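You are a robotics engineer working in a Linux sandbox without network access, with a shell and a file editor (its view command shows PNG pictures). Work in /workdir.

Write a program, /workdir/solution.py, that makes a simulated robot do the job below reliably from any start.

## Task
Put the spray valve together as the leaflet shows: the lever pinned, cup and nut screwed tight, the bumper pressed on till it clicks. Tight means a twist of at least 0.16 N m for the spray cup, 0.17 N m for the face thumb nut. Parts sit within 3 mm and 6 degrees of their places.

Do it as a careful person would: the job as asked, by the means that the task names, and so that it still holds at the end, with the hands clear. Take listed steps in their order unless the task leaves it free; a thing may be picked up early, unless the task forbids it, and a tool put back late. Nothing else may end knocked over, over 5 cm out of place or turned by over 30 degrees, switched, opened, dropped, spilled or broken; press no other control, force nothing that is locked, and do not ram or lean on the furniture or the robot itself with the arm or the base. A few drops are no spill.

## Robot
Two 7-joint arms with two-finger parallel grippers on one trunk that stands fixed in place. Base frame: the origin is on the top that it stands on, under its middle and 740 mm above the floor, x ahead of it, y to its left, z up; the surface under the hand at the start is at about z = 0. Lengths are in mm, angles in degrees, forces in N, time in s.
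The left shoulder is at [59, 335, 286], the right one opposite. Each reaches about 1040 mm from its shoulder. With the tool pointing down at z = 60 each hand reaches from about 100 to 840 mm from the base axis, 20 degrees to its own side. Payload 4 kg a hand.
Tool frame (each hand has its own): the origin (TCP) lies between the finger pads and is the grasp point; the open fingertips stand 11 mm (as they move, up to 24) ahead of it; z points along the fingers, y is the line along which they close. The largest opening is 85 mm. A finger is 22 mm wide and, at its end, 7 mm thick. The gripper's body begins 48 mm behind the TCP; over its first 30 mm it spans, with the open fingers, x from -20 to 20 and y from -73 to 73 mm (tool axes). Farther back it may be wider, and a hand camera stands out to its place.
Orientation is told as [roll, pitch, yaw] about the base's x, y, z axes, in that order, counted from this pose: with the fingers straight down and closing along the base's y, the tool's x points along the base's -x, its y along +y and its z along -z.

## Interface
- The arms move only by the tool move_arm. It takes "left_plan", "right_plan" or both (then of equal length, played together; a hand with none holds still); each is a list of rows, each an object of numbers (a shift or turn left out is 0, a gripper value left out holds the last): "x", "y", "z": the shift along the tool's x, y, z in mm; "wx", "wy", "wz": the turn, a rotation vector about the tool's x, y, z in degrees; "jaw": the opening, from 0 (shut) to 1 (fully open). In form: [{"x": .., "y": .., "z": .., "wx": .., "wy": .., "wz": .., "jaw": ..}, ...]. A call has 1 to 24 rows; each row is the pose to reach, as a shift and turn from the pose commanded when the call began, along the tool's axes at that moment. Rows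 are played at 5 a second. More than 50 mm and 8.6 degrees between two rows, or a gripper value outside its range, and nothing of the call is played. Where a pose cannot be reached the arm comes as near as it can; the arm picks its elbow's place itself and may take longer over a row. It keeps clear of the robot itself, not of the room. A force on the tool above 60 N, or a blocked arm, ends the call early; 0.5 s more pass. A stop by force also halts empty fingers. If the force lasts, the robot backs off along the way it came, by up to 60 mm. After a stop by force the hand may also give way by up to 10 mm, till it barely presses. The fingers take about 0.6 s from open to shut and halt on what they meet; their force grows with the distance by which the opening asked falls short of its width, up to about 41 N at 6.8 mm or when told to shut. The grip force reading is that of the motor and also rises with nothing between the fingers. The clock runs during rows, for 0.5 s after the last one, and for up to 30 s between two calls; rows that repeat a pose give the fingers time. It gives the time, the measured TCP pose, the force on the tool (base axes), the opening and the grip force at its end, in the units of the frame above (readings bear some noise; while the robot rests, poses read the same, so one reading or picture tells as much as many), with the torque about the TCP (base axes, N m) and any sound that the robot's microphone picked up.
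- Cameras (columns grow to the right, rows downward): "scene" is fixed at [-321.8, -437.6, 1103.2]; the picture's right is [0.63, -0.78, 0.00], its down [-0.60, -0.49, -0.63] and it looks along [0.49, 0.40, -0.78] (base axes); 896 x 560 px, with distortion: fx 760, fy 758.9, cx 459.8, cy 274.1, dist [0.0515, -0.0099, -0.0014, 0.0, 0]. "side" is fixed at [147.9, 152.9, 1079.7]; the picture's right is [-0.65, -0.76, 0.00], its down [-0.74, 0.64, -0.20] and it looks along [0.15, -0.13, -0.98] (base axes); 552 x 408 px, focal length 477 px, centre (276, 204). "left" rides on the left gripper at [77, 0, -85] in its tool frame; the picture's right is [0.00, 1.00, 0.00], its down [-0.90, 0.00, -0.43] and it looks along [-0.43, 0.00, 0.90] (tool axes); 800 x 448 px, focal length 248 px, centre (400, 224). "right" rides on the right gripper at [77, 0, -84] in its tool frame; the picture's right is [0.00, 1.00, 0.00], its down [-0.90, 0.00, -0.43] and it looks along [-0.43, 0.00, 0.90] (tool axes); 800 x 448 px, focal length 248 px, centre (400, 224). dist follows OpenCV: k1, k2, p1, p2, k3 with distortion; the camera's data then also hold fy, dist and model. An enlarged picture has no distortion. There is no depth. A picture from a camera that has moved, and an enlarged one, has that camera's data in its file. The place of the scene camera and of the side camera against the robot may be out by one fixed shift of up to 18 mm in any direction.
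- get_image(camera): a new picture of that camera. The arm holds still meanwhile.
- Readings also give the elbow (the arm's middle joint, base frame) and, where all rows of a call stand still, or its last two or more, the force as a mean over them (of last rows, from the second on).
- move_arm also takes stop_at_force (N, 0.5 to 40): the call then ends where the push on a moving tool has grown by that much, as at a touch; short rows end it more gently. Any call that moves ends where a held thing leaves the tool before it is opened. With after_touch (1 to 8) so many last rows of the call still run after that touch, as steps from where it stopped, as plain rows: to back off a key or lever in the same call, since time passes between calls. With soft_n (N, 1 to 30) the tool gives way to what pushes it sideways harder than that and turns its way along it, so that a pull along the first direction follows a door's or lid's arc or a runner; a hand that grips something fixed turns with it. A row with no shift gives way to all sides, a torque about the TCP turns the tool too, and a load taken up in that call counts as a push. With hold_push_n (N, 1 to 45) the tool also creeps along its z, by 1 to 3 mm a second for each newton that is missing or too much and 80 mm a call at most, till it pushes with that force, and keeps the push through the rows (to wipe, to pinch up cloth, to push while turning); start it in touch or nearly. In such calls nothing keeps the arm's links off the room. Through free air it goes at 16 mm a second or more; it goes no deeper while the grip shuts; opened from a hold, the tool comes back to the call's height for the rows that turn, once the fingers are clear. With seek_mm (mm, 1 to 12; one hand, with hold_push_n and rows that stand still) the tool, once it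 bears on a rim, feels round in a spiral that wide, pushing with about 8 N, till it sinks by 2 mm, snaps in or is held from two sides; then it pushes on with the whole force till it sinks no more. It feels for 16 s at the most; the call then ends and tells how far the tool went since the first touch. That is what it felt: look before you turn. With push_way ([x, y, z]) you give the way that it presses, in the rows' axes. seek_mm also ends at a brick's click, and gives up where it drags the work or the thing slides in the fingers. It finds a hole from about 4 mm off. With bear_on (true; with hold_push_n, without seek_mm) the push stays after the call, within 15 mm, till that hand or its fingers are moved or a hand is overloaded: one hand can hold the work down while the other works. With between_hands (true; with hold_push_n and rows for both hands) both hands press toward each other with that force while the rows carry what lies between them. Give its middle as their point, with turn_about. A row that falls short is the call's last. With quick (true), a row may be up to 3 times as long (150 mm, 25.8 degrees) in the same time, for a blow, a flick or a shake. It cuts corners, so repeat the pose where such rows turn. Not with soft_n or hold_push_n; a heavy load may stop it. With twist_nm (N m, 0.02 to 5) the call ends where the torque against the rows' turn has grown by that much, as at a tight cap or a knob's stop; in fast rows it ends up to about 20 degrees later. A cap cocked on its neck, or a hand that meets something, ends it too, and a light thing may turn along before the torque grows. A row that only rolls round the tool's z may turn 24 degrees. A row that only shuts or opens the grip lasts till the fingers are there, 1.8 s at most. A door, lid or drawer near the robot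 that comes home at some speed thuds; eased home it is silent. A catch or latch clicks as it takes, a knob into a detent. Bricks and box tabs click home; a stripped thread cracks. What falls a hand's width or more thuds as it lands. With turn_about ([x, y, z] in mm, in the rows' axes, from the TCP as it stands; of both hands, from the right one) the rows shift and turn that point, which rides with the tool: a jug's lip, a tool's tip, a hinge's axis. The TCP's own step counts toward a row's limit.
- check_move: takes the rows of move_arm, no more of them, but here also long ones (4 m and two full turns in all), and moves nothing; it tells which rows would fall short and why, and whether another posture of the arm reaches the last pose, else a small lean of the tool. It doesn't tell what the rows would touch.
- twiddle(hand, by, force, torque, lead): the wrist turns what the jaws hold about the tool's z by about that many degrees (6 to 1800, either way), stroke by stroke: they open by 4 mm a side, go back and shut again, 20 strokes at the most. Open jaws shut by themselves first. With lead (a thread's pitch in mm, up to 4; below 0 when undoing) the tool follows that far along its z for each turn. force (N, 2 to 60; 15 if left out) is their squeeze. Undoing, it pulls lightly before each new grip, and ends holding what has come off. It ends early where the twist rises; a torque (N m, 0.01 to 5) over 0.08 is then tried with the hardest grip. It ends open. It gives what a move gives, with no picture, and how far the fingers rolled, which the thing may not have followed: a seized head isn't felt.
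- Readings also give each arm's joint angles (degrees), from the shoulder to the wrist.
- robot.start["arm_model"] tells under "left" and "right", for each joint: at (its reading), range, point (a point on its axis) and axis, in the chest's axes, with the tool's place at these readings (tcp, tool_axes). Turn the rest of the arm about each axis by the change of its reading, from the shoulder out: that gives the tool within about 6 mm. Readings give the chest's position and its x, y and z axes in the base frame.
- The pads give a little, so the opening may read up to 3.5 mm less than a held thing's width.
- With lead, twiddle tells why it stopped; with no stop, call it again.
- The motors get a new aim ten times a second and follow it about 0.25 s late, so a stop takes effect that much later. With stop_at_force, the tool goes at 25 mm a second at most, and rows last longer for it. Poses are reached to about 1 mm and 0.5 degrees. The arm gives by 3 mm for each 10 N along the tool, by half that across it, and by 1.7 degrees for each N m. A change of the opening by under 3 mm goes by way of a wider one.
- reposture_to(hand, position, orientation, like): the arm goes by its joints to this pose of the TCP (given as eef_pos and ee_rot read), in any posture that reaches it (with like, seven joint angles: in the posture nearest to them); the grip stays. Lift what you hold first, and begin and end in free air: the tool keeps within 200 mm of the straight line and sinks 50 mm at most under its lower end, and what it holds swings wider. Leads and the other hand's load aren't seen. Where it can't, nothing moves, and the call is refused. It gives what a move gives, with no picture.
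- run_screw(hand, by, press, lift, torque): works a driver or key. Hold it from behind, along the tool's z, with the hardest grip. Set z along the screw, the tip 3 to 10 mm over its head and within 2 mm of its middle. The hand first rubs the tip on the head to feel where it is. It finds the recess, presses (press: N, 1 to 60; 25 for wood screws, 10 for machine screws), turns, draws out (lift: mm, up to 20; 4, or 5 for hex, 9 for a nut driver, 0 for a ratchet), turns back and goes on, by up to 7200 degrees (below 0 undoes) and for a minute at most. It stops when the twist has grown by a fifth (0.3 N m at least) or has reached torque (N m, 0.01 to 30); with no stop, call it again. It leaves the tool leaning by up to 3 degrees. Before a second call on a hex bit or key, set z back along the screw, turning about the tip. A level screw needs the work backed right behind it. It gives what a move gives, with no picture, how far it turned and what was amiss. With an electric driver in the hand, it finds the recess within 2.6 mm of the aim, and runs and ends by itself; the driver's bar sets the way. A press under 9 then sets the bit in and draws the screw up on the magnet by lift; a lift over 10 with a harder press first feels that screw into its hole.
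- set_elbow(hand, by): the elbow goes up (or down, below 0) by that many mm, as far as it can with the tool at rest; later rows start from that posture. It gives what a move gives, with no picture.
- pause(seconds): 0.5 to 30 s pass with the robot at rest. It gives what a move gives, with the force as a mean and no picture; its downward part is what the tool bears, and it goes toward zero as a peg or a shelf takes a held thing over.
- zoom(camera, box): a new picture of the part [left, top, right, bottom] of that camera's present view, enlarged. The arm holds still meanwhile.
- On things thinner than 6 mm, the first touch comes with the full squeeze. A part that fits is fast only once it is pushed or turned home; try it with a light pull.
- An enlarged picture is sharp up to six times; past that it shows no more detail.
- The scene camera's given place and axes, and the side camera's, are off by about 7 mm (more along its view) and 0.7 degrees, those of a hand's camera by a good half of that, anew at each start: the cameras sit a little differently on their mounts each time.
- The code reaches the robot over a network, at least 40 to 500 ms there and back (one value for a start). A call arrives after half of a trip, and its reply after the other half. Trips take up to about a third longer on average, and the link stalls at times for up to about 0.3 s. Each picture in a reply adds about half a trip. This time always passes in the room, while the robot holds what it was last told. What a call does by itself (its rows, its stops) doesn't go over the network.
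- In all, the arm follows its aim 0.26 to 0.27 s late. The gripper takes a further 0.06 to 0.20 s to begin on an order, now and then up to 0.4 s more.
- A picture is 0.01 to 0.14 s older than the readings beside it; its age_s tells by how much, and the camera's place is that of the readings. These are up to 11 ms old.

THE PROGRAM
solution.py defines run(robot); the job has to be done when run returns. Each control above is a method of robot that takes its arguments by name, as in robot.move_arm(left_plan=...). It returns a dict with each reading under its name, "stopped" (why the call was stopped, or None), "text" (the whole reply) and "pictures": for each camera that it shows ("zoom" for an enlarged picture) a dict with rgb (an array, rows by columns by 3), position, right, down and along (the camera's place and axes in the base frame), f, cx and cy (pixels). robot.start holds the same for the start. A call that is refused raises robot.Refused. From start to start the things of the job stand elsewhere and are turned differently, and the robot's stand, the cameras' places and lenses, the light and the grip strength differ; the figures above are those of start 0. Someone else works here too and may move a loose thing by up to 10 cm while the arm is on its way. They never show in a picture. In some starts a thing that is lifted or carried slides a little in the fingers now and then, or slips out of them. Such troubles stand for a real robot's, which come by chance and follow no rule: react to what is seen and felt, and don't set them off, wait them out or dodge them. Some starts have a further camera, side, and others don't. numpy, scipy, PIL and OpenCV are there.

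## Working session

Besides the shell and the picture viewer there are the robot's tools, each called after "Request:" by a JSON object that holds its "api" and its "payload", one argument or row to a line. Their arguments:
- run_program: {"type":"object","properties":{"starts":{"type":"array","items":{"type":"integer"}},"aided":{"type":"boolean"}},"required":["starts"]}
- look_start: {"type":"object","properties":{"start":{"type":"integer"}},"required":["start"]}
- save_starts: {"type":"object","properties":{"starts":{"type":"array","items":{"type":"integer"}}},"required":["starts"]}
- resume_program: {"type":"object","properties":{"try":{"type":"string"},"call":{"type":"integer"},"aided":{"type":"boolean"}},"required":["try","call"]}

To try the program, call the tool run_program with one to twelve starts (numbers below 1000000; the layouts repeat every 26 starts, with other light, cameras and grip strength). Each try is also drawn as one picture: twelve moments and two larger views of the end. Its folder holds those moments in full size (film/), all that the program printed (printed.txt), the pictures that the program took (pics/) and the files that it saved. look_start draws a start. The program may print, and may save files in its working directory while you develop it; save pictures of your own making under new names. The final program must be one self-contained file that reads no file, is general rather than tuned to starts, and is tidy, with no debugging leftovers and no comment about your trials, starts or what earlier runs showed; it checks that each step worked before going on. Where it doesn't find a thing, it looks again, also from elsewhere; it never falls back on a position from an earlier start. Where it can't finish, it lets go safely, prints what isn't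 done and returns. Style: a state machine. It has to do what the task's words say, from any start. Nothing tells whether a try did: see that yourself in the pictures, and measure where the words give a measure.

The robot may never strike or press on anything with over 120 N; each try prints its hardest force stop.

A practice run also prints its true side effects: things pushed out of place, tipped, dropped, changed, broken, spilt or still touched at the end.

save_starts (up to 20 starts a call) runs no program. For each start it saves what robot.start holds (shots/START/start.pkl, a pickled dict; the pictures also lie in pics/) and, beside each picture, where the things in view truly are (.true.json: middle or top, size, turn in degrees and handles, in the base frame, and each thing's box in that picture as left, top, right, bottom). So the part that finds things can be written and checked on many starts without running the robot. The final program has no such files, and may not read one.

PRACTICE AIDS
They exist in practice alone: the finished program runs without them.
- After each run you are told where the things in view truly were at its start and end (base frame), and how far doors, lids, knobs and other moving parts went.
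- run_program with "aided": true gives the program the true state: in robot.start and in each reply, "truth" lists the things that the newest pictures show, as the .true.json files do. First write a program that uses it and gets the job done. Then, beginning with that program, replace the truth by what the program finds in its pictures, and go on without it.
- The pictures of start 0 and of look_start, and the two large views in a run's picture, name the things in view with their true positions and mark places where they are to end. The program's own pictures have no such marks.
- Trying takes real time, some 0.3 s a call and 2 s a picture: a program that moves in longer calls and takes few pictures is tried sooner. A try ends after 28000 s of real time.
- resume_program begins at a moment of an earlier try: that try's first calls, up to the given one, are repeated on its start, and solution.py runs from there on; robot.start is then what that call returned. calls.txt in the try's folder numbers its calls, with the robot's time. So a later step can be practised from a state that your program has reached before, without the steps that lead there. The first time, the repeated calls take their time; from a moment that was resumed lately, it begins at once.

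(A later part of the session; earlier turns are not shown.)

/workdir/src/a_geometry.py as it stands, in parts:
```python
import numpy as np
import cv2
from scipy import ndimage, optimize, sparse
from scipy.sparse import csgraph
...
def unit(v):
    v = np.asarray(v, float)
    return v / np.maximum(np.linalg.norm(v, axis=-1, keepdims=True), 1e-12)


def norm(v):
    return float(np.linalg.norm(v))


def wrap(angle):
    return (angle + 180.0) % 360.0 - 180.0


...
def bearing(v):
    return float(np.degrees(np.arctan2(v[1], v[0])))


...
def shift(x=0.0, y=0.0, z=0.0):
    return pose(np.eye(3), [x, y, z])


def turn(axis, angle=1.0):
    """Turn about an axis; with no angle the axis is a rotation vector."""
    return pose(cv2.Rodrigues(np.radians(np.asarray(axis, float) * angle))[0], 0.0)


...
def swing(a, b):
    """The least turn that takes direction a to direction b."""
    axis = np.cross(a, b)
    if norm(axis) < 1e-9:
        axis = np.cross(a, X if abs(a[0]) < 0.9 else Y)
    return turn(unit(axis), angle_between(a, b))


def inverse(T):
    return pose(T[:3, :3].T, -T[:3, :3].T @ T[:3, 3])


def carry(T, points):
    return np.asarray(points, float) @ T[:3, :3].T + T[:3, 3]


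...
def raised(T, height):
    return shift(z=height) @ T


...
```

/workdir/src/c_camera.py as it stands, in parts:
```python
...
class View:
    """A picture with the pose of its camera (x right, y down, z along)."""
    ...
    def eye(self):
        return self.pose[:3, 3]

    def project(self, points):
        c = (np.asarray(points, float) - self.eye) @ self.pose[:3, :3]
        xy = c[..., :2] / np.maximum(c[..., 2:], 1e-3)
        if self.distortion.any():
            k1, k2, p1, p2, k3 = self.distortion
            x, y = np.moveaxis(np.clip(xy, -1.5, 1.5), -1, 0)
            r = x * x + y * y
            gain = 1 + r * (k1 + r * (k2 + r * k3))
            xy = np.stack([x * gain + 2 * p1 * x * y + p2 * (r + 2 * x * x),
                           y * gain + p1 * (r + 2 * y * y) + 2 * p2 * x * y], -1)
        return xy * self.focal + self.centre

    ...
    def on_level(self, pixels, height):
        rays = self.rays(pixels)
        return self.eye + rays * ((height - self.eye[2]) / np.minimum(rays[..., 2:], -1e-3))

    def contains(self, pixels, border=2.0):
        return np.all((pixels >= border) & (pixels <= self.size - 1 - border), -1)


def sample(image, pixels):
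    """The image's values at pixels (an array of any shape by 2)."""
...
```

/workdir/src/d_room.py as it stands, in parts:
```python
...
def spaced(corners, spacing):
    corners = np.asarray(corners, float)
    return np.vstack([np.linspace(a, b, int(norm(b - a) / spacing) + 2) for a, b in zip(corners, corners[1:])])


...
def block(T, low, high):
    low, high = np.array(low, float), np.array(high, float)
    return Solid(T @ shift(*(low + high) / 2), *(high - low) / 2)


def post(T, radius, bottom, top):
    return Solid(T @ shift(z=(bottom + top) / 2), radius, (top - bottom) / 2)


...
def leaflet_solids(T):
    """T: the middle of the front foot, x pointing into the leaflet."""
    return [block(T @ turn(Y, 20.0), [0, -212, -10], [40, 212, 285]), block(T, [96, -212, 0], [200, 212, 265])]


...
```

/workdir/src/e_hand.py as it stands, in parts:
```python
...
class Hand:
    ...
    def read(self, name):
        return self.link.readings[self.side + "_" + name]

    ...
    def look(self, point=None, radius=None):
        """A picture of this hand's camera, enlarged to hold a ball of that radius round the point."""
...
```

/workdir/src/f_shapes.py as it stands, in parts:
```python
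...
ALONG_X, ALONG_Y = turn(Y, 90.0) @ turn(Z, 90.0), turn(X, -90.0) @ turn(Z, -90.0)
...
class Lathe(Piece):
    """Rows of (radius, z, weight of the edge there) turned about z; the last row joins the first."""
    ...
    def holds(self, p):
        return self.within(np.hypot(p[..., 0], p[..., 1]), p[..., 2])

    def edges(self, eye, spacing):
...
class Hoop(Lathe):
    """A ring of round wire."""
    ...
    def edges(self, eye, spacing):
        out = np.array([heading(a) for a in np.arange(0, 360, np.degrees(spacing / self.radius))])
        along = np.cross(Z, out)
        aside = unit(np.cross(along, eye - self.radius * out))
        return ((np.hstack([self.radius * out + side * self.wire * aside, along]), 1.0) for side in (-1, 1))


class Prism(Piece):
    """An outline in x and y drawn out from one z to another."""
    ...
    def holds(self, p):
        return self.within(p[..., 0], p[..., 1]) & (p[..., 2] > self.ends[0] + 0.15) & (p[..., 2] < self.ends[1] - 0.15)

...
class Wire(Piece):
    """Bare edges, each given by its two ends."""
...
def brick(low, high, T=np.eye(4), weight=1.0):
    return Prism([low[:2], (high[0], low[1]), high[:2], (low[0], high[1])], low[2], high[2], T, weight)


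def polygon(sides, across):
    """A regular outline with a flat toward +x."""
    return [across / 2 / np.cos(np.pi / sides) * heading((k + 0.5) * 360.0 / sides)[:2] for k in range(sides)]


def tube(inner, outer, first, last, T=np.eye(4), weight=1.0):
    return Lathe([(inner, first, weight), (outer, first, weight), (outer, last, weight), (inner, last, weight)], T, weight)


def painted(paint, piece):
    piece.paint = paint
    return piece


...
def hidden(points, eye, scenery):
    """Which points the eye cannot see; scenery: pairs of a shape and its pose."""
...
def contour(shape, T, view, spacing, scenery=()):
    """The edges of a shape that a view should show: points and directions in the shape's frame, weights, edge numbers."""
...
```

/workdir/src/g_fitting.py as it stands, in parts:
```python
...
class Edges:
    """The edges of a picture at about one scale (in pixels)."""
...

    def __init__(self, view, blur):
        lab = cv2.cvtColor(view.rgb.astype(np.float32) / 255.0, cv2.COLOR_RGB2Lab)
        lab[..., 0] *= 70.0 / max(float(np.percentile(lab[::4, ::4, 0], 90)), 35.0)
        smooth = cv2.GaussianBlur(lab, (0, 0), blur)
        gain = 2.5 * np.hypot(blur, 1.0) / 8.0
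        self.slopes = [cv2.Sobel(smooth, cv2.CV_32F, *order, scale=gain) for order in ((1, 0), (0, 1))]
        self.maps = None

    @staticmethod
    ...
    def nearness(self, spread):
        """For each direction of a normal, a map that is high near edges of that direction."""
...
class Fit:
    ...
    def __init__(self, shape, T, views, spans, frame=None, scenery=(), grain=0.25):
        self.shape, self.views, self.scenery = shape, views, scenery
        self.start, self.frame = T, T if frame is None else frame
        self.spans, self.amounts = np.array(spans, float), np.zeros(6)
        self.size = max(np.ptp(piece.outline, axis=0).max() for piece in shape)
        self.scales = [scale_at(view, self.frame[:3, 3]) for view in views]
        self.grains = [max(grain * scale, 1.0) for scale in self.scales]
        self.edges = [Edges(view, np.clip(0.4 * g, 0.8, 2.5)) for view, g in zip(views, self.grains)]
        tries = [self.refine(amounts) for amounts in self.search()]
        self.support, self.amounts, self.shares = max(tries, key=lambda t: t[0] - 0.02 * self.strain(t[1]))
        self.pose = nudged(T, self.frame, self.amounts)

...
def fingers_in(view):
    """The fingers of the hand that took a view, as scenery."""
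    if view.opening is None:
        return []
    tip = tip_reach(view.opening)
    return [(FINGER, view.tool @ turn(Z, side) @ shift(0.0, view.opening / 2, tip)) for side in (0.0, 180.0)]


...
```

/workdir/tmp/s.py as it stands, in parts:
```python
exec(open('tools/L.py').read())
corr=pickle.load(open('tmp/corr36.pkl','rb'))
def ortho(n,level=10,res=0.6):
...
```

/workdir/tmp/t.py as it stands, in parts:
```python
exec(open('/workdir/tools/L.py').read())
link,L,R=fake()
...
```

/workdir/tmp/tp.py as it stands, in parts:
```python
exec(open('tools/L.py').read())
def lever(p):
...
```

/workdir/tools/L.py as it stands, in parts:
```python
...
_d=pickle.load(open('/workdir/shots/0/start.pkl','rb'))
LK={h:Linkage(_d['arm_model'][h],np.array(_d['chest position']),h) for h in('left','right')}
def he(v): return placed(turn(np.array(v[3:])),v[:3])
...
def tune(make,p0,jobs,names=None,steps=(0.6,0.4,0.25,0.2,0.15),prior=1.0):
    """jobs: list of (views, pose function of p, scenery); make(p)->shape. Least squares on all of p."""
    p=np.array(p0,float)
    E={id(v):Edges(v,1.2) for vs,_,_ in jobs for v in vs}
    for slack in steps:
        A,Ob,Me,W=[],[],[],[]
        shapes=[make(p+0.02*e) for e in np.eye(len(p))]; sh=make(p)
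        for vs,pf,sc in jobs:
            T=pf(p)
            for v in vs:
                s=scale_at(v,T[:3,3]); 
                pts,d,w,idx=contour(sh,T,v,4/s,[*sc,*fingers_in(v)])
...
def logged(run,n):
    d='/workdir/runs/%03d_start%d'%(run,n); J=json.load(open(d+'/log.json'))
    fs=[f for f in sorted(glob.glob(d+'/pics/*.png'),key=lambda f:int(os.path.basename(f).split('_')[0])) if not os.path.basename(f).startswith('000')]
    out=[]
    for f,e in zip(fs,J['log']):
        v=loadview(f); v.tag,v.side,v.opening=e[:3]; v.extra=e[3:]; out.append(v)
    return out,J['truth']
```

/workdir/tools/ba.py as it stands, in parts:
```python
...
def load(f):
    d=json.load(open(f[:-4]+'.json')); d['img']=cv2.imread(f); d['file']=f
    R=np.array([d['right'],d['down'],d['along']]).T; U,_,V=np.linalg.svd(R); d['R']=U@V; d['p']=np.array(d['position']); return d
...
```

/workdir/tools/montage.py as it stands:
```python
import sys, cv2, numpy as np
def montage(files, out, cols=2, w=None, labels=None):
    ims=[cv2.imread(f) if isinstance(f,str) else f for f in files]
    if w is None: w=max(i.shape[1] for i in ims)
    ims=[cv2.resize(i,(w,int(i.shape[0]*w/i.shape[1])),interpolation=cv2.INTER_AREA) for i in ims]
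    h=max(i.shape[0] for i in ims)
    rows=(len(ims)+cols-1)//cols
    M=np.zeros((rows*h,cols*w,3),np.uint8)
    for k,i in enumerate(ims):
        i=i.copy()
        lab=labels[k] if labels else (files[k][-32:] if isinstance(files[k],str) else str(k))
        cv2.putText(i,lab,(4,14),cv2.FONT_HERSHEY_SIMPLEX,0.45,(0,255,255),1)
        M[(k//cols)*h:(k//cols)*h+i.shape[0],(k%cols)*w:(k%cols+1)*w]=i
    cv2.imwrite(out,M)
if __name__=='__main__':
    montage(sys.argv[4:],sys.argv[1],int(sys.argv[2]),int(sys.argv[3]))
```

View /workdir/tmp/m.png

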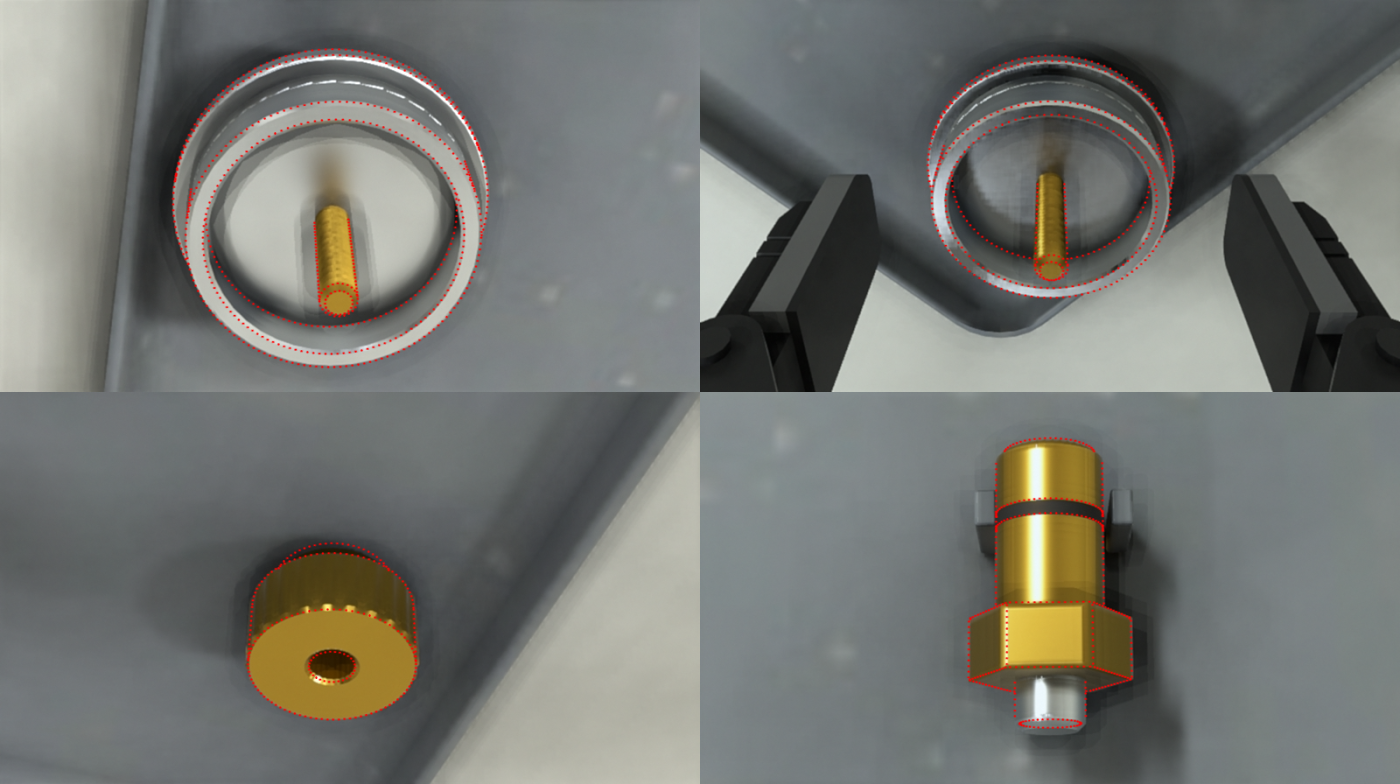

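```bash
cd /workdir; cat > tmp/lf.py <<'E'
exec(open('tools/L.py').read())
corr=pickle.load(open('tmp/corr36.pkl','rb'))
ims=[]
for n,side in((2,'left'),(2,'right')):
    vs,tr=logged(36,n); c=tr['leaflet']['centre']; print(tr['leaflet'])
    F=shift(c[0],c[1])@turn(Z,tr['leaflet']['yaw']+90)@shift(-96.5)@turn(Y,20)
    res=0.55; ys=np.arange(240,-240,-res); zs=np.arange(300,-20,-res)
    P=carry(F,np.stack([0*np.add.outer(zs,ys),*np.meshgrid(ys,zs)],-1)); out=np.zeros(P.shape,np.uint8)
    for tag in('wide','tile'):
      for v in vs:
        if v.tag==tag and v.side==side:
            v.pose=v.given@corr[(n,side)]; px=v.project(P); ok=v.contains(px,0)
            out[ok]=cv2.remap(v.rgb,px.astype(np.float32),None,cv2.INTER_LINEAR)[ok]
    out=out[...,::-1].copy()
    for y in range(-200,201,50): cv2.putText(out,'|%d'%y,(int((240-y)/res)-1,570),0,.4,(0,0,255))
    for z in range(0,300,25): cv2.putText(out,'-%d'%z,(0,int((300-z)/res)+4),0,.4,(0,0,255))
    ims.append(out)
cv2.imwrite('tmp/m.png',np.hstack(ims))
E
python tmp/lf.py
```

```text
{'name': 'spray valve leaflet', 'centre': [573.0, 47.0, 133.0], 'size': [420.0, 193.0, 265.0], 'yaw': -90.0, 'tilt': 0, 'foot_top_z': [0.0, 265.0]}
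{'name': 'spray valve leaflet', 'centre': [573.0, 47.0, 133.0], 'size': [420.0, 193.0, 265.0], 'yaw': -90.0, 'tilt': 0, 'foot_top_z': [0.0, 265.0]}
```

View /workdir/tmp/m.png

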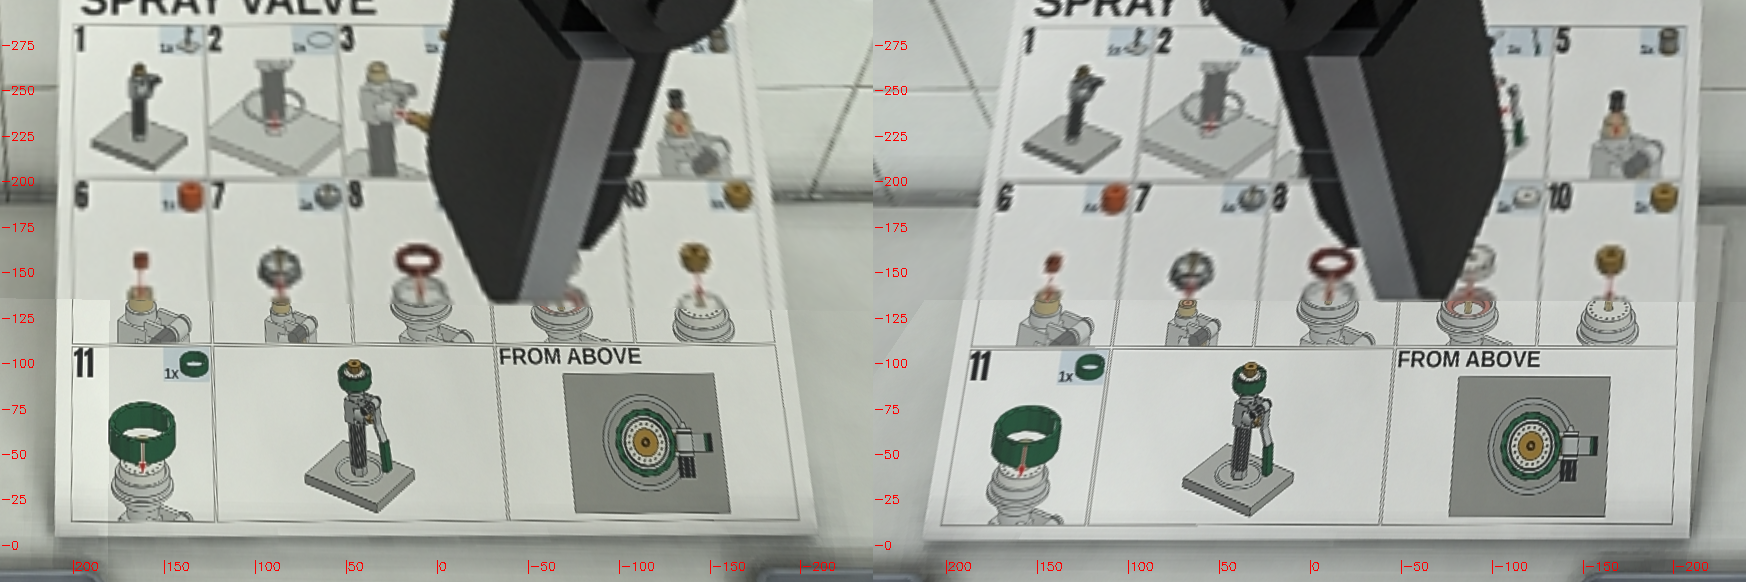

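```bash
cd /workdir; sed -i 's/turn(Y,20)/turn(Y,float(sys.argv[1]))/; s/shift(-96.5)/shift(-96.5,0,2)/' tmp/lf.py; python tmp/lf.py 27 >/dev/null
```

```text
(no output)
```

View /workdir/tmp/m.png

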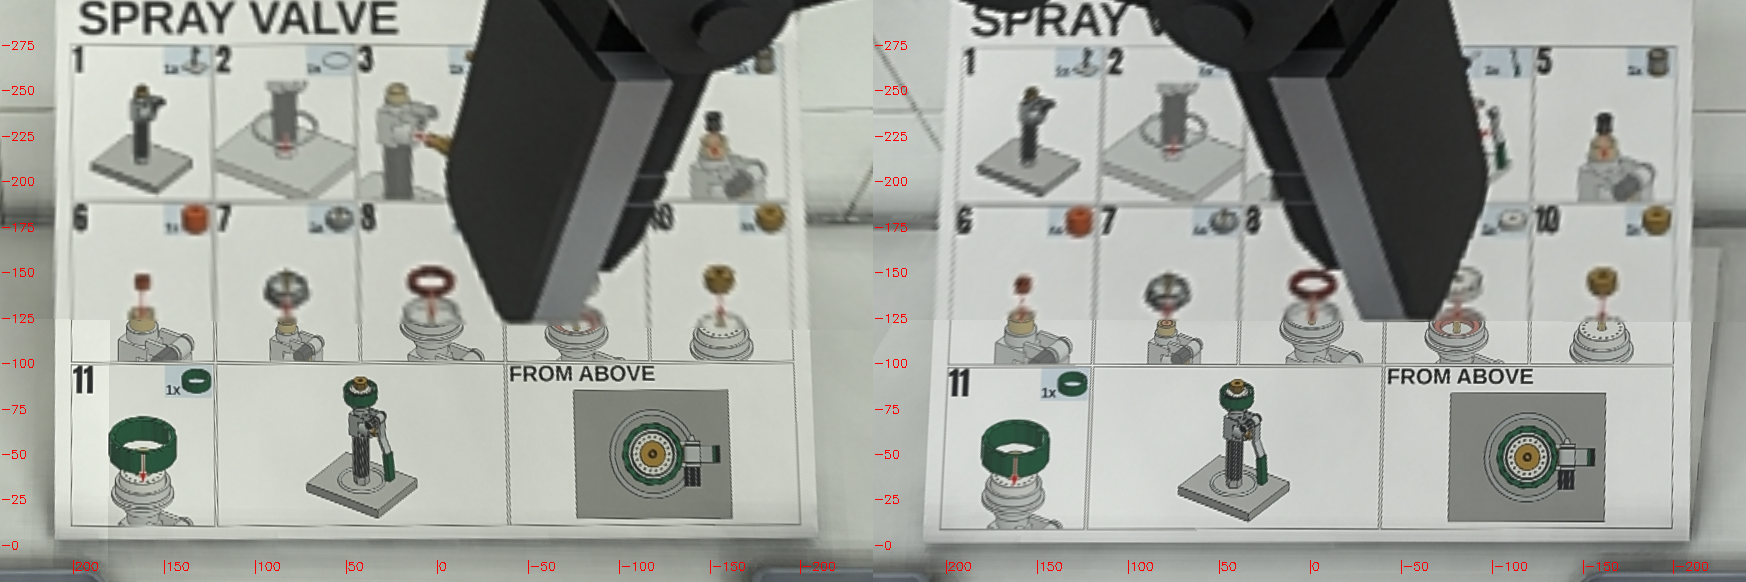

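```bash
cd /workdir; cat > tmp/lf2.py <<'E'
exec(open('tools/L.py').read())
corr=pickle.load(open('tmp/corr36.pkl','rb'))
def leaf(p):
    lean,z0,v0,v1,w,y1,y2,sy0,sy1,sv0,sv1,e0=p
    L=[(-w,v0,w,v0),(-w,v1,w,v1),(w,v0,w,v1),(-w,v0,-w,v1),(y1,v0,y1,v1),(y2,v0,y2,v1),(sy0,sv0,sy0,sv1),(sy1,sv0,sy1,sv1),(sy0,sv0,sy1,sv0),(sy0,sv1,sy1,sv1),(-210,e0,210,e0)]
    T=shift(z=z0)@turn(Y,lean)
    return [Wire([carry(T,[(0,a,b),(0,c,d)]) for a,b,c,d in L])]
jobs=[]
for n in (2,4,6,10):
    vs,tr=logged(36,n); c=tr['leaflet']['centre']
    F=shift(c[0],c[1])@turn(Z,tr['leaflet']['yaw']+90)@shift(-96.5)
    vs=[v for v in vs if v.tag=='tile']
    for v in vs: v.pose=v.given@corr[(n,v.side)]; v.opening=None
    vs=[v for v in vs if v.contains(v.project(carry(F,spaced([(10,-200,20),(10,200,20)],20)))).sum()>3]
    jobs.append((vs,(lambda F:lambda p:F)(F),()))
p=tune(leaf,[35,2,9,93,200,121,-40,-77,-161,13,80,2],jobs,'lean z0 v0 v1 w y1 y2 sy0 sy1 sv0 sv1 e0'.split(),steps=(4,3,2,1.5,1,1),prior=0.2)
E
python tmp/lf2.py; python tmp/lf.py 35 >/dev/null; python -c "
import cv2; im=cv2.imread('/workdir/tmp/m.png'); cv2.imwrite('/workdir/tmp/m.png',cv2.resize(im,None,fx=.7,fy=.7))"
```

```text
support 0.54 lean=29.70 z0=5.43 v0=4.52 v1=94.16 w=200.08 y1=119.90 y2=-40.87 sy0=-76.56 sy1=-162.90 sv0=10.04 sv1=80.62 e0=-0.89
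```

View /workdir/tmp/m.png

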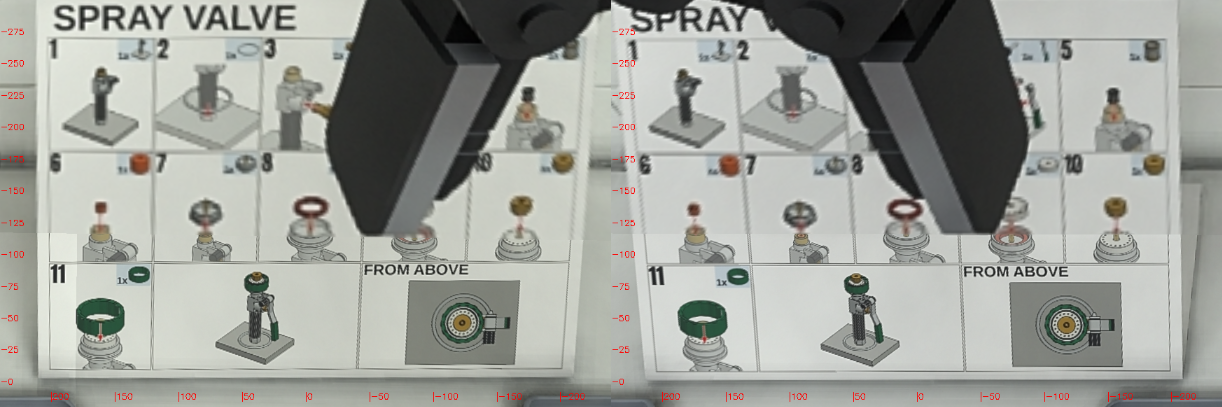

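```bash
cd /workdir; cat > src/h_parts.py <<'E'


# ------------------------------------------------------------------- parts

class Part:
    """A thing to be found. rests: the ways it can lie, as turns of its frame; the first is the usual one."""

    def __init__(self, name, shape, rests=(np.eye(4),), round_about=None, levels=(0.0, 4.0)):
        self.name, self.shape, self.round_about, self.levels = name, shape, round_about, levels
        self.outlines = [carry(piece.pose, np.vstack([strokes[:, :3] for strokes, _ in piece.edges(1e4 * Z, 4.0)]))
                         for piece in shape]
        self.skin = np.vstack(self.outlines)
        self.low, self.high = self.skin.min(0), self.skin.max(0)
        self.middle = (self.low + self.high) / 2
        self.radius = float(np.linalg.norm(self.skin - self.middle, axis=1).max())
        self.rests = [raised(R, -self.foot(R)) for R in rests]

    def foot(self, T):
        return float(carry(T, self.skin)[:, 2].min())

    def centre(self, T):
        return carry(T, self.middle)

    def has_yaw(self, T):
        """Whether turning it about the vertical changes its look."""
        return self.round_about is None or abs(T[2, :3] @ self.round_about) < 0.9

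    def solids(self, T):
        if self.round_about is Z:
            return [post(T, self.high[0], self.low[2], self.high[2])]
        return [block(T, outline.min(0), outline.max(0)) for outline in self.outlines]


def bar(a, b, width, height, weight=1.0):
    a, b = np.array(a), np.array(b)
    aside = unit(b - a)[::-1] * [-1, 1] * width / 2
    return Prism([a - aside, b - aside, b + aside, a + aside], -height / 2, height / 2, weight=weight)


def sheet_lines(*lines):
    return Wire([carry(shift(z=5.0) @ turn(Y, 30.0), [(0, a, b), (0, c, d)]) for a, b, c, d in lines])


HINGE, BORE, SPIGOT_TOP = np.array([38.0, 0.0, 158.0]), np.array([26.0, 0.0, 131.3]), 179.8
LEVER_EYE = shift(52.4, 9.2)
UPRIGHT, UPSIDE_DOWN, LYING = np.eye(4), turn(Y, 180.0), turn(Y, 90.0)

LEAFLET = Part("leaflet", [sheet_lines(
    (-210, -1, 210, -1), (-200, 5, 200, 5), (-200, 94, 200, 94), *((y, 5, y, 94) for y in (-200, -41, 120, 200)),
    (-163, 10, -77, 10), (-163, 81, -77, 81), (-163, 10, -163, 81), (-77, 10, -77, 81))], levels=(4.0,))
TRAY = Part("tray", [painted("grey", brick([-170, -130, 0], [170, 130, 13]))], levels=(0.0,))
BODY = Part("valve body", [
    brick([-74.5, -59.8, 0], [74.5, 59.8, 18.5]),
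    painted("black", Lathe([(0, 28, 0), (14.8, 28, 0.3), (14.8, 115, 0), (0, 115, 0)])),
    brick([-14.5, -14.5, 115], [1, 14.5, 147], weight=0.2), brick([-14.5, -14.5, 147], [14.5, 14.5, 156.5], weight=0.2),
    Lathe([(9, 156, 0), (13.4, 156, 0), (13.4, 168, 0.5), (9, 168, 0)], weight=0.5),
    painted("brass", Lathe([(7.1, 166, 0), (10.9, 166, 0), (10.9, 168, 1), (10.9, 179.3, 1.5), (7.1, 179.7, 1.5)], weight=1.5)),
    Lathe([(7.2, 2, 0), (14.9, 2, 0), (14.9, 25.3, 1), (7.2, 25.7, 1)], shift(z=BORE[2]) @ ALONG_X),
    *(tube(3.8, 7.7, y, y + 3.6, shift(*HINGE) @ ALONG_Y) for y in (-12.3, 8.7)),
    *(brick([14, y, 151.8], [32, y + 3.6, 164.2], weight=0.6) for y in (-12.3, 8.7))], levels=(0.0,))
RING = Part("hold-open ring", [Hoop(39.4, 2.3)], round_about=Z, levels=(0.0, 12.0))
CARTRIDGE = Part("valve cartridge", [
    Lathe([(0, -18, 0), (3.8, -18, 0.5), (4.5, -17.3, 0), (4.5, -12, 0), (0, -12, 0)], ALONG_X, 0.6),
    painted("brass", Prism(polygon(6, 18.0), -12, -4, ALONG_X @ turn(Z, 30.0))),
    painted("brass", Lathe([(0, -4, 0), (6.9, -4, 0.5), (6.9, 7.8, 0.7), (6.9, 9.7, 0.7), (6.9, 17, 0), (5.9, 18, 1),
                            (0, 18, 0)], ALONG_X))], round_about=X, levels=(0.0, 10.0))
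PIN = Part("pivot pin", [
    painted("black", Prism(polygon(8, 15.5), -23.7, -6, ALONG_X)),
    Lathe([(0, -6, 0), (3, -6, 0.5), (3, 21, 0), (1.85, 24.1, 1), (0, 24.1, 0)], ALONG_X)], round_about=X, levels=(0.0, 10.0))
LEVER = Part("squeeze lever", [
    painted("green", bar((-59.9, -12.6), (-9.9, -8.7), 9.7, 15.4)), bar((-9.9, -8.7), (16.1, 3.5), 4.3, 14.0, 0.7),
    bar((16.1, 3.5), (49.3, 4.0), 4.3, 14.0, 0.7), tube(3.2, 8.0, -7.5, 7.5, LEVER_EYE)],
    (UPRIGHT, turn(X, 180.0)), levels=(0.0, 12.0))
STRAINER = Part("mesh strainer", [
    painted("brass", tube(0, 6.5, 0, 1.8, weight=0.5)), Lathe([(5.5, 1.8, 0), (6.3, 1.8, 0.1), (6.3, 11.7, 0), (5.5, 11.7, 0)]),
    painted("brass", Lathe([(5, 11.7, 0), (6.55, 11.7, 0.3), (6.55, 13.4, 1), (5, 13.4, 1)]))], (UPRIGHT, LYING, UPSIDE_DOWN), Z)
RESTRICTOR = Part("flow restrictor", [painted("orange", tube(1.5, 6.5, 0, 9.6))], (UPRIGHT, LYING), Z)
CUP = Part("spray cup", [
    Lathe([(11.5, 0, 0.5), (15, 0, 0.5), (15, 12.4, 0), (26.85, 12.4, 0.5), (26.85, 15.3, 1), (24, 15.3, 0), (24, 27.5, 1),
           (21.15, 27.5, 1), (21.15, 18.6, 0.4), (0, 18.6, 0), (0, 12, 0), (11.5, 12, 0)]),
    painted("brass", Lathe([(0, 18.6, 0), (2.9, 18.6, 0), (2.9, 44.9, 1), (2.1, 45.7, 1), (0, 45.7, 0)]))], round_about=Z)
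GASKET = Part("face gasket", [painted("red", tube(14, 19.95, 0, 5.3))], round_about=Z, levels=(0.0, 12.0))
FACE = Part("spray face", [painted("white", Lathe([(3.4, 0, 1), (19.85, 0, 0.5), (19.85, 11.2, 1), (3.4, 11.2, 2.5)]))],
            (UPRIGHT, LYING), Z)
NUT = Part("face thumb nut", [painted("brass", Lathe([(3.3, 0, 1), (8, 0, 0.5), (8, 5.1, 0), (12, 5.1, 1), (12, 16, 1),
                                                      (3.3, 16, 1)]))], (UPRIGHT, LYING, UPSIDE_DOWN), Z)
BUMPER = Part("rubber bumper", [painted("green", tube(24.6, 29.0, 0, 21.5))], (UPRIGHT, LYING), Z)
E
cat > src/i_finding.py <<'E'


# ----------------------------------------------------------------- finding

PAINTS = ("plain", "white", "grey", "black", "green", "red", "orange", "brass")


def paint_maps(rgb):
    """For each paint, how much each pixel looks like it (0 to 1)."""
    hue, saturation, value = cv2.split(cv2.cvtColor(cv2.blur(rgb, (2, 2)).astype(np.float32), cv2.COLOR_RGB2HSV))
    bright = np.percentile(value[::4, ::4], 85)

    def ramp(x, nothing, full):
        return np.clip((x - nothing) / (full - nothing), 0.0, 1.0)

    def tint(first, last):
        return vivid * ramp(np.abs(wrap(hue - (first + last) / 2)), (last - first) / 2 + 4.0, (last - first) / 2)

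    vivid = ramp(saturation, 0.28, 0.42) * ramp(value, 15.0, 30.0)
    plain = 1.0 - vivid
    return [plain, plain * ramp(value, 0.6 * bright, 0.8 * bright), plain * ramp(value, 0.8 * bright, 0.7 * bright),
            plain * ramp(value, 90.0, 60.0), tint(125, 170), tint(-10, 10), tint(12, 27), tint(34, 64)]


def surface(part, T, eye, count=26):
    """Where sight lines on a grid over the part meet it, the paint there (-1 where they pass by) and their gaps to it."""
    centre = part.centre(T)
    along = unit(centre - eye)
    across = swing(Z, along)[:3, :2]
    flat = (carry(T, part.skin) - centre) @ across
    margin = 0.2 * np.ptp(flat, axis=0).min() + 2.0
    low, high = flat.min(0) - margin, flat.max(0) + margin
    step = np.sqrt(np.prod(high - low)) / count
    grid = np.stack(np.meshgrid(*(np.arange(a, b, step) for a, b in zip(low, high))), -1)
    targets = centre + grid.reshape(-1, 2) @ across.T
    depths = np.linspace(-part.radius, part.radius, int(np.clip(2.0 * part.radius, 30, 120)))
    steps = targets[:, None] + depths[:, None] * unit(targets - eye)[:, None]
    paints = np.full(steps.shape[:2], -1)
    for piece in part.shape:
        paints[piece.holds(carry(piece.inverse @ inverse(T), steps))] = PAINTS.index(piece.paint)
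    each, first = np.arange(len(steps)), (paints >= 0).argmax(1)
    paints = paints[each, first]
    gaps = ndimage.distance_transform_edt(paints.reshape(grid.shape[:2]) < 0).ravel() * step
    near = gaps <= max(margin, step)
    return np.where(paints[:, None] >= 0, steps[each, first], targets)[near], paints[near], gaps[near]


def paint_tests(paints, gaps):
    """Rows of (point, paint, weight): each paint should lie where the part shows it, a vivid one not beside it."""
    tests = []
    for paint in np.unique(paints[paints >= 0]):
        inside, beside = np.flatnonzero(paints == paint), np.flatnonzero(gaps > 1.0)
        share = 1.0 if paint == 0 else 2.0
        tests += [(k, paint, share / len(inside)) for k in inside]
        tests += [(k, paint, -share / len(beside)) for k in beside if PAINTS[paint] not in ("plain", "white")]
    tests = np.array(tests or [(0, 0, 1.0)])
    return tests[:, 0].astype(int), tests[:, 1].astype(int), tests[:, 2] / np.maximum(tests[:, 2], 0).sum()


def likeness(part, T, view, scenery=()):
    """How well a view's colours agree with the part at a pose (1 at best)."""
    points, paints, gaps = surface(part, T, view.eye)
    seen = view.contains(view.project(points)) & ~hidden(points, view.eye, [*scenery, *fingers_in(view)])
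    if not np.any(paints[seen] >= 0):
        return 1.0 if np.all(paints < 0) else 0.0
    index, paint, weights = paint_tests(paints[seen], gaps[seen])
    values = np.array([sample(image, view.project(points[seen])) for image in view.paints])
    return float(max(values[paint, index] @ weights, 0.0))


class Chart:
    """A view redrawn as if its camera had looked straight down, ready to be searched; pixel: its size on the table."""

    def __init__(self, view, pixel):
        self.eye, self.pixel = view.eye, pixel
        corners = view.on_level(np.array([(0, 0), (0, 1), (1, 0), (1, 1)]) * view.size, 0.0)[:, :2]
        self.low = np.maximum(corners.min(0), self.eye[:2] - self.eye[2] * 0.95)
        high = np.minimum(corners.max(0), self.eye[:2] + self.eye[2] * 0.95)
        x, y = np.meshgrid(*(np.arange(a, b, pixel, dtype=np.float32) for a, b in zip(self.low, high)))
        pixels = view.project(np.stack([x, y, 0 * x], -1)).astype(np.float32)
        inside = view.contains(pixels)
        soft = cv2.GaussianBlur(view.rgb, (0, 0), max(0.4 * pixel * view.focal[0] / self.eye[2], 0.3))
        rgb = cv2.remap(soft, pixels, None, cv2.INTER_LINEAR, borderMode=cv2.BORDER_REPLICATE)
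        self.maps = np.array([np.uint8(255.0 * m * inside) for m in (*Edges(rgb, 0.8).nearness(3.0), *paint_maps(rgb))])
        self.maps[:, [0, -1]], self.maps[:, :, [0, -1]] = 0, 0
        self.inside = inside

    def template(self, part, T):
        """Points, map numbers (an edge's as the angle of its normal) and weights that stand for a part seen from above."""
        above = View({"position": part.centre(T) * [1, 1, 0] + self.eye[2] * Z, "right": X, "down": -Y, "along": -Z,
                      "f": 100.0, "cx": 200.0, "cy": 200.0, "rgb": np.zeros((400, 400, 3))})
        points, directions, weights, _ = contour(part.shape, T, above, part.radius / 25.0)
        keep = np.linspace(0, len(points) - 1, min(len(points), 72)).astype(int)
        normals = np.array([bearing(d) + 90.0 for d in directions[keep] @ T[:3, :3].T])
        spots, paints, gaps = surface(part, T, above.eye, 13)
        index, paint, shares = paint_tests(paints, gaps)
        return (np.vstack([carry(T, points[keep]), spots[index]]), normals, Edges.BINS + paint,
                np.concatenate([weights[keep] / weights[keep].sum(), 0.6 * shares]).astype(np.float32))

    def scan(self, part, rest, allowed, yaws=(-180.0, 180.0), count=4):
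        """The likeliest poses of a part that lies so; allowed tells for places whether its middle may be there."""
        rest = shift(*-part.centre(rest)[:2], np.mean(part.levels)) @ rest
        points, normals, paints, weights = self.template(part, rest)
        gains = self.eye[2] / (self.eye[2] - points[:, 2:]) / self.pixel
        rows, columns = self.maps.shape[1:]
        wanted = self.inside.copy()
        for paint in np.unique(paints[paints >= Edges.BINS + PAINTS.index("black")]):
            reach = 2 * int(part.radius / self.pixel) + 1
            wanted &= cv2.dilate(cv2.erode(self.maps[paint], np.ones((2, 2))), np.ones((reach, reach))) > 128
        cells = np.argwhere(wanted[::2, ::2])
        places = self.eye[:2] + (self.low + 2 * self.pixel * cells[:, ::-1] - self.eye[:2]) / gains.mean() / self.pixel
        free = allowed(np.column_stack([places, np.full(len(places), part.centre(rest)[2])]))
        cells, places = cells[free], places[free]
        turns = np.arange(*yaws, np.degrees(2.5 * self.pixel / part.radius)) if part.has_yaw(rest) else [0.0]
        offsets = [np.round(carry(turn(Z, yaw), points)[:, :2] * gains).astype(np.int32) for yaw in turns]
        layers = [np.concatenate([np.round((normals + yaw) / 180.0 * Edges.BINS).astype(int) % Edges.BINS, paints])
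                  .astype(np.int32) * rows * columns for yaw in turns]
        scores, best = np.zeros(wanted[::2, ::2].shape, np.float32), np.zeros(wanted[::2, ::2].shape, int)
        for first in range(0, len(cells), 2000):
            base = (places[first:first + 2000, None] - self.eye[:2]) * gains + (self.eye[:2] - self.low) / self.pixel
            u, v = np.ascontiguousarray(np.round(base).astype(np.int32).transpose(2, 0, 1))
            tried = np.array([self.maps.take(layer + np.clip(v + offset[:, 1], 0, rows - 1) * columns
                                             + np.clip(u + offset[:, 0], 0, columns - 1)) @ weights
                              for offset, layer in zip(offsets, layers)])
            here = tuple(cells[first:first + 2000].T)
            scores[here], best[here] = tried.max(0) / 255.0 / 1.6, tried.argmax(0)
        found = scores[tuple(cells.T)]
        peaks = np.flatnonzero(found == ndimage.maximum_filter(scores, 7)[tuple(cells.T)])
        return [(float(found[k]), shift(*places[k]) @ turn(Z, turns[best[tuple(cells[k])]]) @ rest)
                for k in peaks[np.argsort(-found[peaks])[:count]]]
E
python - <<'E'
s=open('/workdir/src/g_fitting.py').read()
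s=s.replace("def __init__(self, view, blur):\n        lab = cv2.cvtColor(view.rgb.astype","def __init__(self, rgb, blur):\n        lab = cv2.cvtColor(rgb.astype")
s=s.replace("Edges(view, np.clip","Edges(view.rgb, np.clip").replace("        self.maps = None\n","")
open('/workdir/src/g_fitting.py','w').write(s)
s=open('/workdir/tools/L.py').read().replace("Edges(v,1.2)","Edges(v.rgb,1.2)")
open('/workdir/tools/L.py','w').write(s)
s=open('/workdir/src/c_camera.py').read()
s=s.replace('''    def project(self, points):''','''    @functools.cached_property
    def paints(self):
        return paint_maps(self.rgb)

    def window(self, low, high, zoom=1.0):
        """The part of this view between two corners (in pixels), enlarged."""
        low, high = (np.clip(np.round(corner), 0, self.size).astype(int) for corner in (low, high))
        view = copy.copy(self)
        view.__dict__.pop("paints", None)
        view.size = np.round((high - low) * zoom).astype(int)
        view.rgb = cv2.resize(self.rgb[low[1]:high[1], low[0]:high[0]], tuple(view.size), interpolation=cv2.INTER_CUBIC)
        gain = view.size / (high - low)
        view.focal, view.centre = self.focal * gain, (self.centre - low + 0.5) * gain - 0.5
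        return view

    def around(self, points, margin):
        """The window that holds some points and a margin in pixels."""
        pixels = np.clip(self.project(points), 0, self.size)
        return self.window(pixels.min(0) - margin, pixels.max(0) + margin)

    def project(self, points):''')
s+='''

def mosaic(wide, tiles):
    """One fine view, made of a wide one and enlarged tiles of it; each tile has an exposure of its own."""
    whole = wide.window((130, 0), (670, 345), tiles[0].focal[0] / wide.focal[0])
    for tile in tiles:
        gain = whole.focal / tile.focal
        warp = np.column_stack([np.diag(gain), whole.centre - gain * tile.centre])
        cover = cv2.warpAffine(np.ones(tile.rgb.shape[:2], np.uint8), warp, tuple(whole.size), flags=cv2.INTER_NEAREST) > 0
        fine = cv2.warpAffine(tile.rgb, warp, tuple(whole.size), borderMode=cv2.BORDER_REPLICATE)[cover]
        exposure = np.median((whole.rgb[cover][::7] + 1.0) / (fine[::7] + 1.0), axis=0)
        whole.rgb[cover] = np.clip(fine * exposure + 0.5, 0, 255)
    return whole
'''
open('/workdir/src/c_camera.py','w').write(s)
s=open('/workdir/src/a_geometry.py').read()
s=s.replace("import numpy as np\nimport cv2\nfrom scipy import ndimage, optimize, sparse","import copy\nimport functools\n\nimport cv2\nimport numpy as np\nfrom scipy import ndimage")
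open('/workdir/src/a_geometry.py','w').write(s)
s=open('/workdir/src/d_room.py').read()
s=s.replace('''    return [block(T @ turn(Y, 20.0), [0, -212, -10], [40, 212, 285]), block(T, [96, -212, 0], [200, 212, 265])]''','''    return [block(T @ turn(Y, 30.0), [-3, -213, -10], [50, 213, 312]), block(T, [150, -213, 0], [200, 213, 268])]''')
open('/workdir/src/d_room.py','w').write(s)
E
cat >> tools/L.py <<'E'
CORR36=pickle.load(open('/workdir/tmp/corr36.pkl','rb'))
def survey36(n):
    vs,tr=logged(36,n); out=[]
    for side in('left','right'):
        for v in vs:
            if v.side==side: v.pose=v.given@CORR36[(n,side)]
        out.append(mosaic([v for v in vs if v.tag=='wide' and v.side==side][0],[v for v in vs if v.tag=='tile' and v.side==side]))
    return out,tr
PARTS={'leaflet':LEAFLET,'trayL':TRAY,'trayR':TRAY,'body':BODY,'ring':RING,'cartridge':CARTRIDGE,'pin':PIN,'lever':LEVER,'strainer':STRAINER,'restrictor':RESTRICTOR,'cup':CUP,'gasket':GASKET,'face':FACE,'nut':NUT,'bumper':BUMPER}
def true_pose(k,t):
    c=t['centre']; T=shift(*c[:2])@turn(Z,t['yaw']+(0 if k=='body' else 90))
    if k=='leaflet': return T@shift(-96.5)
    return raised(T,c[2] if k in('pin','cartridge','lever','ring') else t['foot_top_z'][0])
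E
cat > tmp/d.py <<'E'
exec(open('tools/L.py').read())
for n in map(int,sys.argv[1:]):
    t0=_time.time(); ms,tr=survey36(n); print('mosaic',_time.time()-t0)
    t0=_time.time(); ch={px:[Chart(m,px) for m in ms] for px in(0.8,1.6,3.2)}; print('charts',_time.time()-t0)
    for k,part in PARTS.items():
        if k=='trayR': continue
        t0=_time.time(); px={'leaflet':1.6,'trayL':3.2,'body':1.6}.get(k,0.8)
        yaws={'leaflet':(-6,6),'trayL':(-90,90)}.get(k,(-180,180))
        c=sorted([(s,i,T) for i,C in enumerate(ch[px]) for s,T in C.scan(part,part.rests[0],lambda p:np.abs(p[:,1])<680,yaws)],key=lambda x:-x[0])[:6]
        Ts=[true_pose(j,tr[j]) for j in([k] if k!='trayL' else['trayL','trayR'])]
        print(n,k,'%.1fs'%(_time.time()-t0),' '.join('%.2f%s/%d%s'%(s,'LR'[i],min(norm((T-U)[:2,3]) for U in Ts),'(%d)'%wrap(bearing(T[:3,0])-bearing(Ts[0][:3,0])) if part.has_yaw(T) else '') for s,i,T in c))
E
python tmp/d.py 0 5
```

```text
mosaic 1.5971958637237549
charts 3.2444427013397217
0 leaflet 2.4s 0.71L/1(0) 0.67L/23(0) 0.64L/56(0) 0.64L/35(0) 0.63R/0(0) 0.62R/51(-1)
0 trayL 10.5s 0.90L/4(0) 0.85R/4(0) 0.82L/1(0) 0.50R/517(90) 0.49L/54(90) 0.49L/48(90)
0 body 59.8s 0.79L/1(-3) 0.67L/53(173) 0.64L/29(-179) 0.62R/101(-77) 0.61L/94(-168) 0.60R/135(-101)
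0 ring 2.2s 0.90L/6 0.58L/175 0.58L/777 0.55L/164 0.55R/763 0.53R/758
0 cartridge 1.6s 0.66L/3(-2) 0.53L/8(-172) 0.48L/360(-39) 0.45L/646(-81) 0.43R/480(-8) 0.40R/486(57)
0 pin 28.3s 0.59L/3(3) 0.52L/406(75) 0.52L/26(176) 0.49R/321(166) 0.49R/359(-24) 0.48L/733(53)
0 lever 16.8s 0.69R/4(0) 0.63L/4(0) 0.53R/72(-180) 0.44L/72(-180) 0.44L/73(-176) 0.43L/437(-168)
0 strainer 0.1s 0.65L/1 0.57L/246 0.44L/241 0.43L/237 0.34R/268 0.32R/565
0 restrictor 0.6s 0.68L/0 0.64R/2 0.26R/791 0.26R/681 0.22R/799 0.02L/17
0 cup 4.8s 0.83R/1 0.78L/0 0.65L/274 0.64R/255 0.62L/267 0.58L/395
0 gasket 0.1s 0.84R/3 0.74L/4 0.11R/31 0.11R/30 0.11L/28 0.11L/31
0 face 4.5s 0.86L/2 0.83R/2 0.53R/15 0.52R/15 0.52R/17 0.48L/350
0 nut 0.2s 0.71R/1 0.67L/2 0.48L/145 0.43L/477 0.39L/138 0.30R/315
0 bumper 0.3s 0.64L/2 0.19L/125 0.19R/487 0.17L/520 0.16R/483 0.16L/493
mosaic 1.2925536632537842
charts 2.7456159591674805
5 leaflet 2.8s 0.72R/4(0) 0.72L/3(0) 0.67R/38(0) 0.67L/39(0) 0.66R/33(0) 0.64L/92(-1)
5 trayL 9.6s 0.89L/6(0) 0.85R/8(-11) 0.49L/76(0) 0.47L/58(-90) 0.47L/52(-90) 0.46R/65(78)
5 body 64.0s 0.78L/1(0) 0.76R/2(0) 0.64L/54(162) 0.63R/34(-177) 0.63L/184(164) 0.62L/31(178)
5 ring 3.1s 0.92L/5 0.57L/606 0.56L/611 0.55L/99 0.54R/700 0.53R/711
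5 cartridge 3.8s 0.72L/2(-2) 0.60L/6(175) 0.57R/5(-2) 0.51L/526(-51) 0.50R/5(-93) 0.48L/371(-75)
5 pin 36.2s 0.60L/2(0) 0.54L/439(127) 0.53L/27(-177) 0.52L/440(27) 0.49R/294(154) 0.49R/621(-99)
5 lever 20.0s 0.75R/3(0) 0.50R/70(178) 0.48L/585(53) 0.46L/564(106) 0.43L/567(93) 0.43R/58(-172)
5 strainer 0.2s 0.79L/3 0.68L/149 0.61R/1 0.55L/129 0.51L/138 0.47R/147
5 restrictor 0.3s 0.63L/3 0.35L/288 0.32L/517 0.32L/363 0.27R/227 0.23R/954
5 cup 4.7s 0.91R/3 0.64L/620 0.63L/480 0.61L/257 0.61R/469 0.60L/623
5 gasket 0.2s 0.81R/5 0.28L/564 0.24L/559 0.24L/561 0.23L/559 0.12R/11
5 face 4.6s 0.85L/2 0.84R/1 0.77R/475 0.53L/15 0.52L/14 0.52L/20
5 nut 0.2s 0.85R/2 0.59L/4 0.51L/11 0.49L/401 0.44L/111 0.43R/396
5 bumper 0.2s 0.78L/3 0.45R/1 0.25L/255 0.19L/248 0.17L/264 0.16R/536
```

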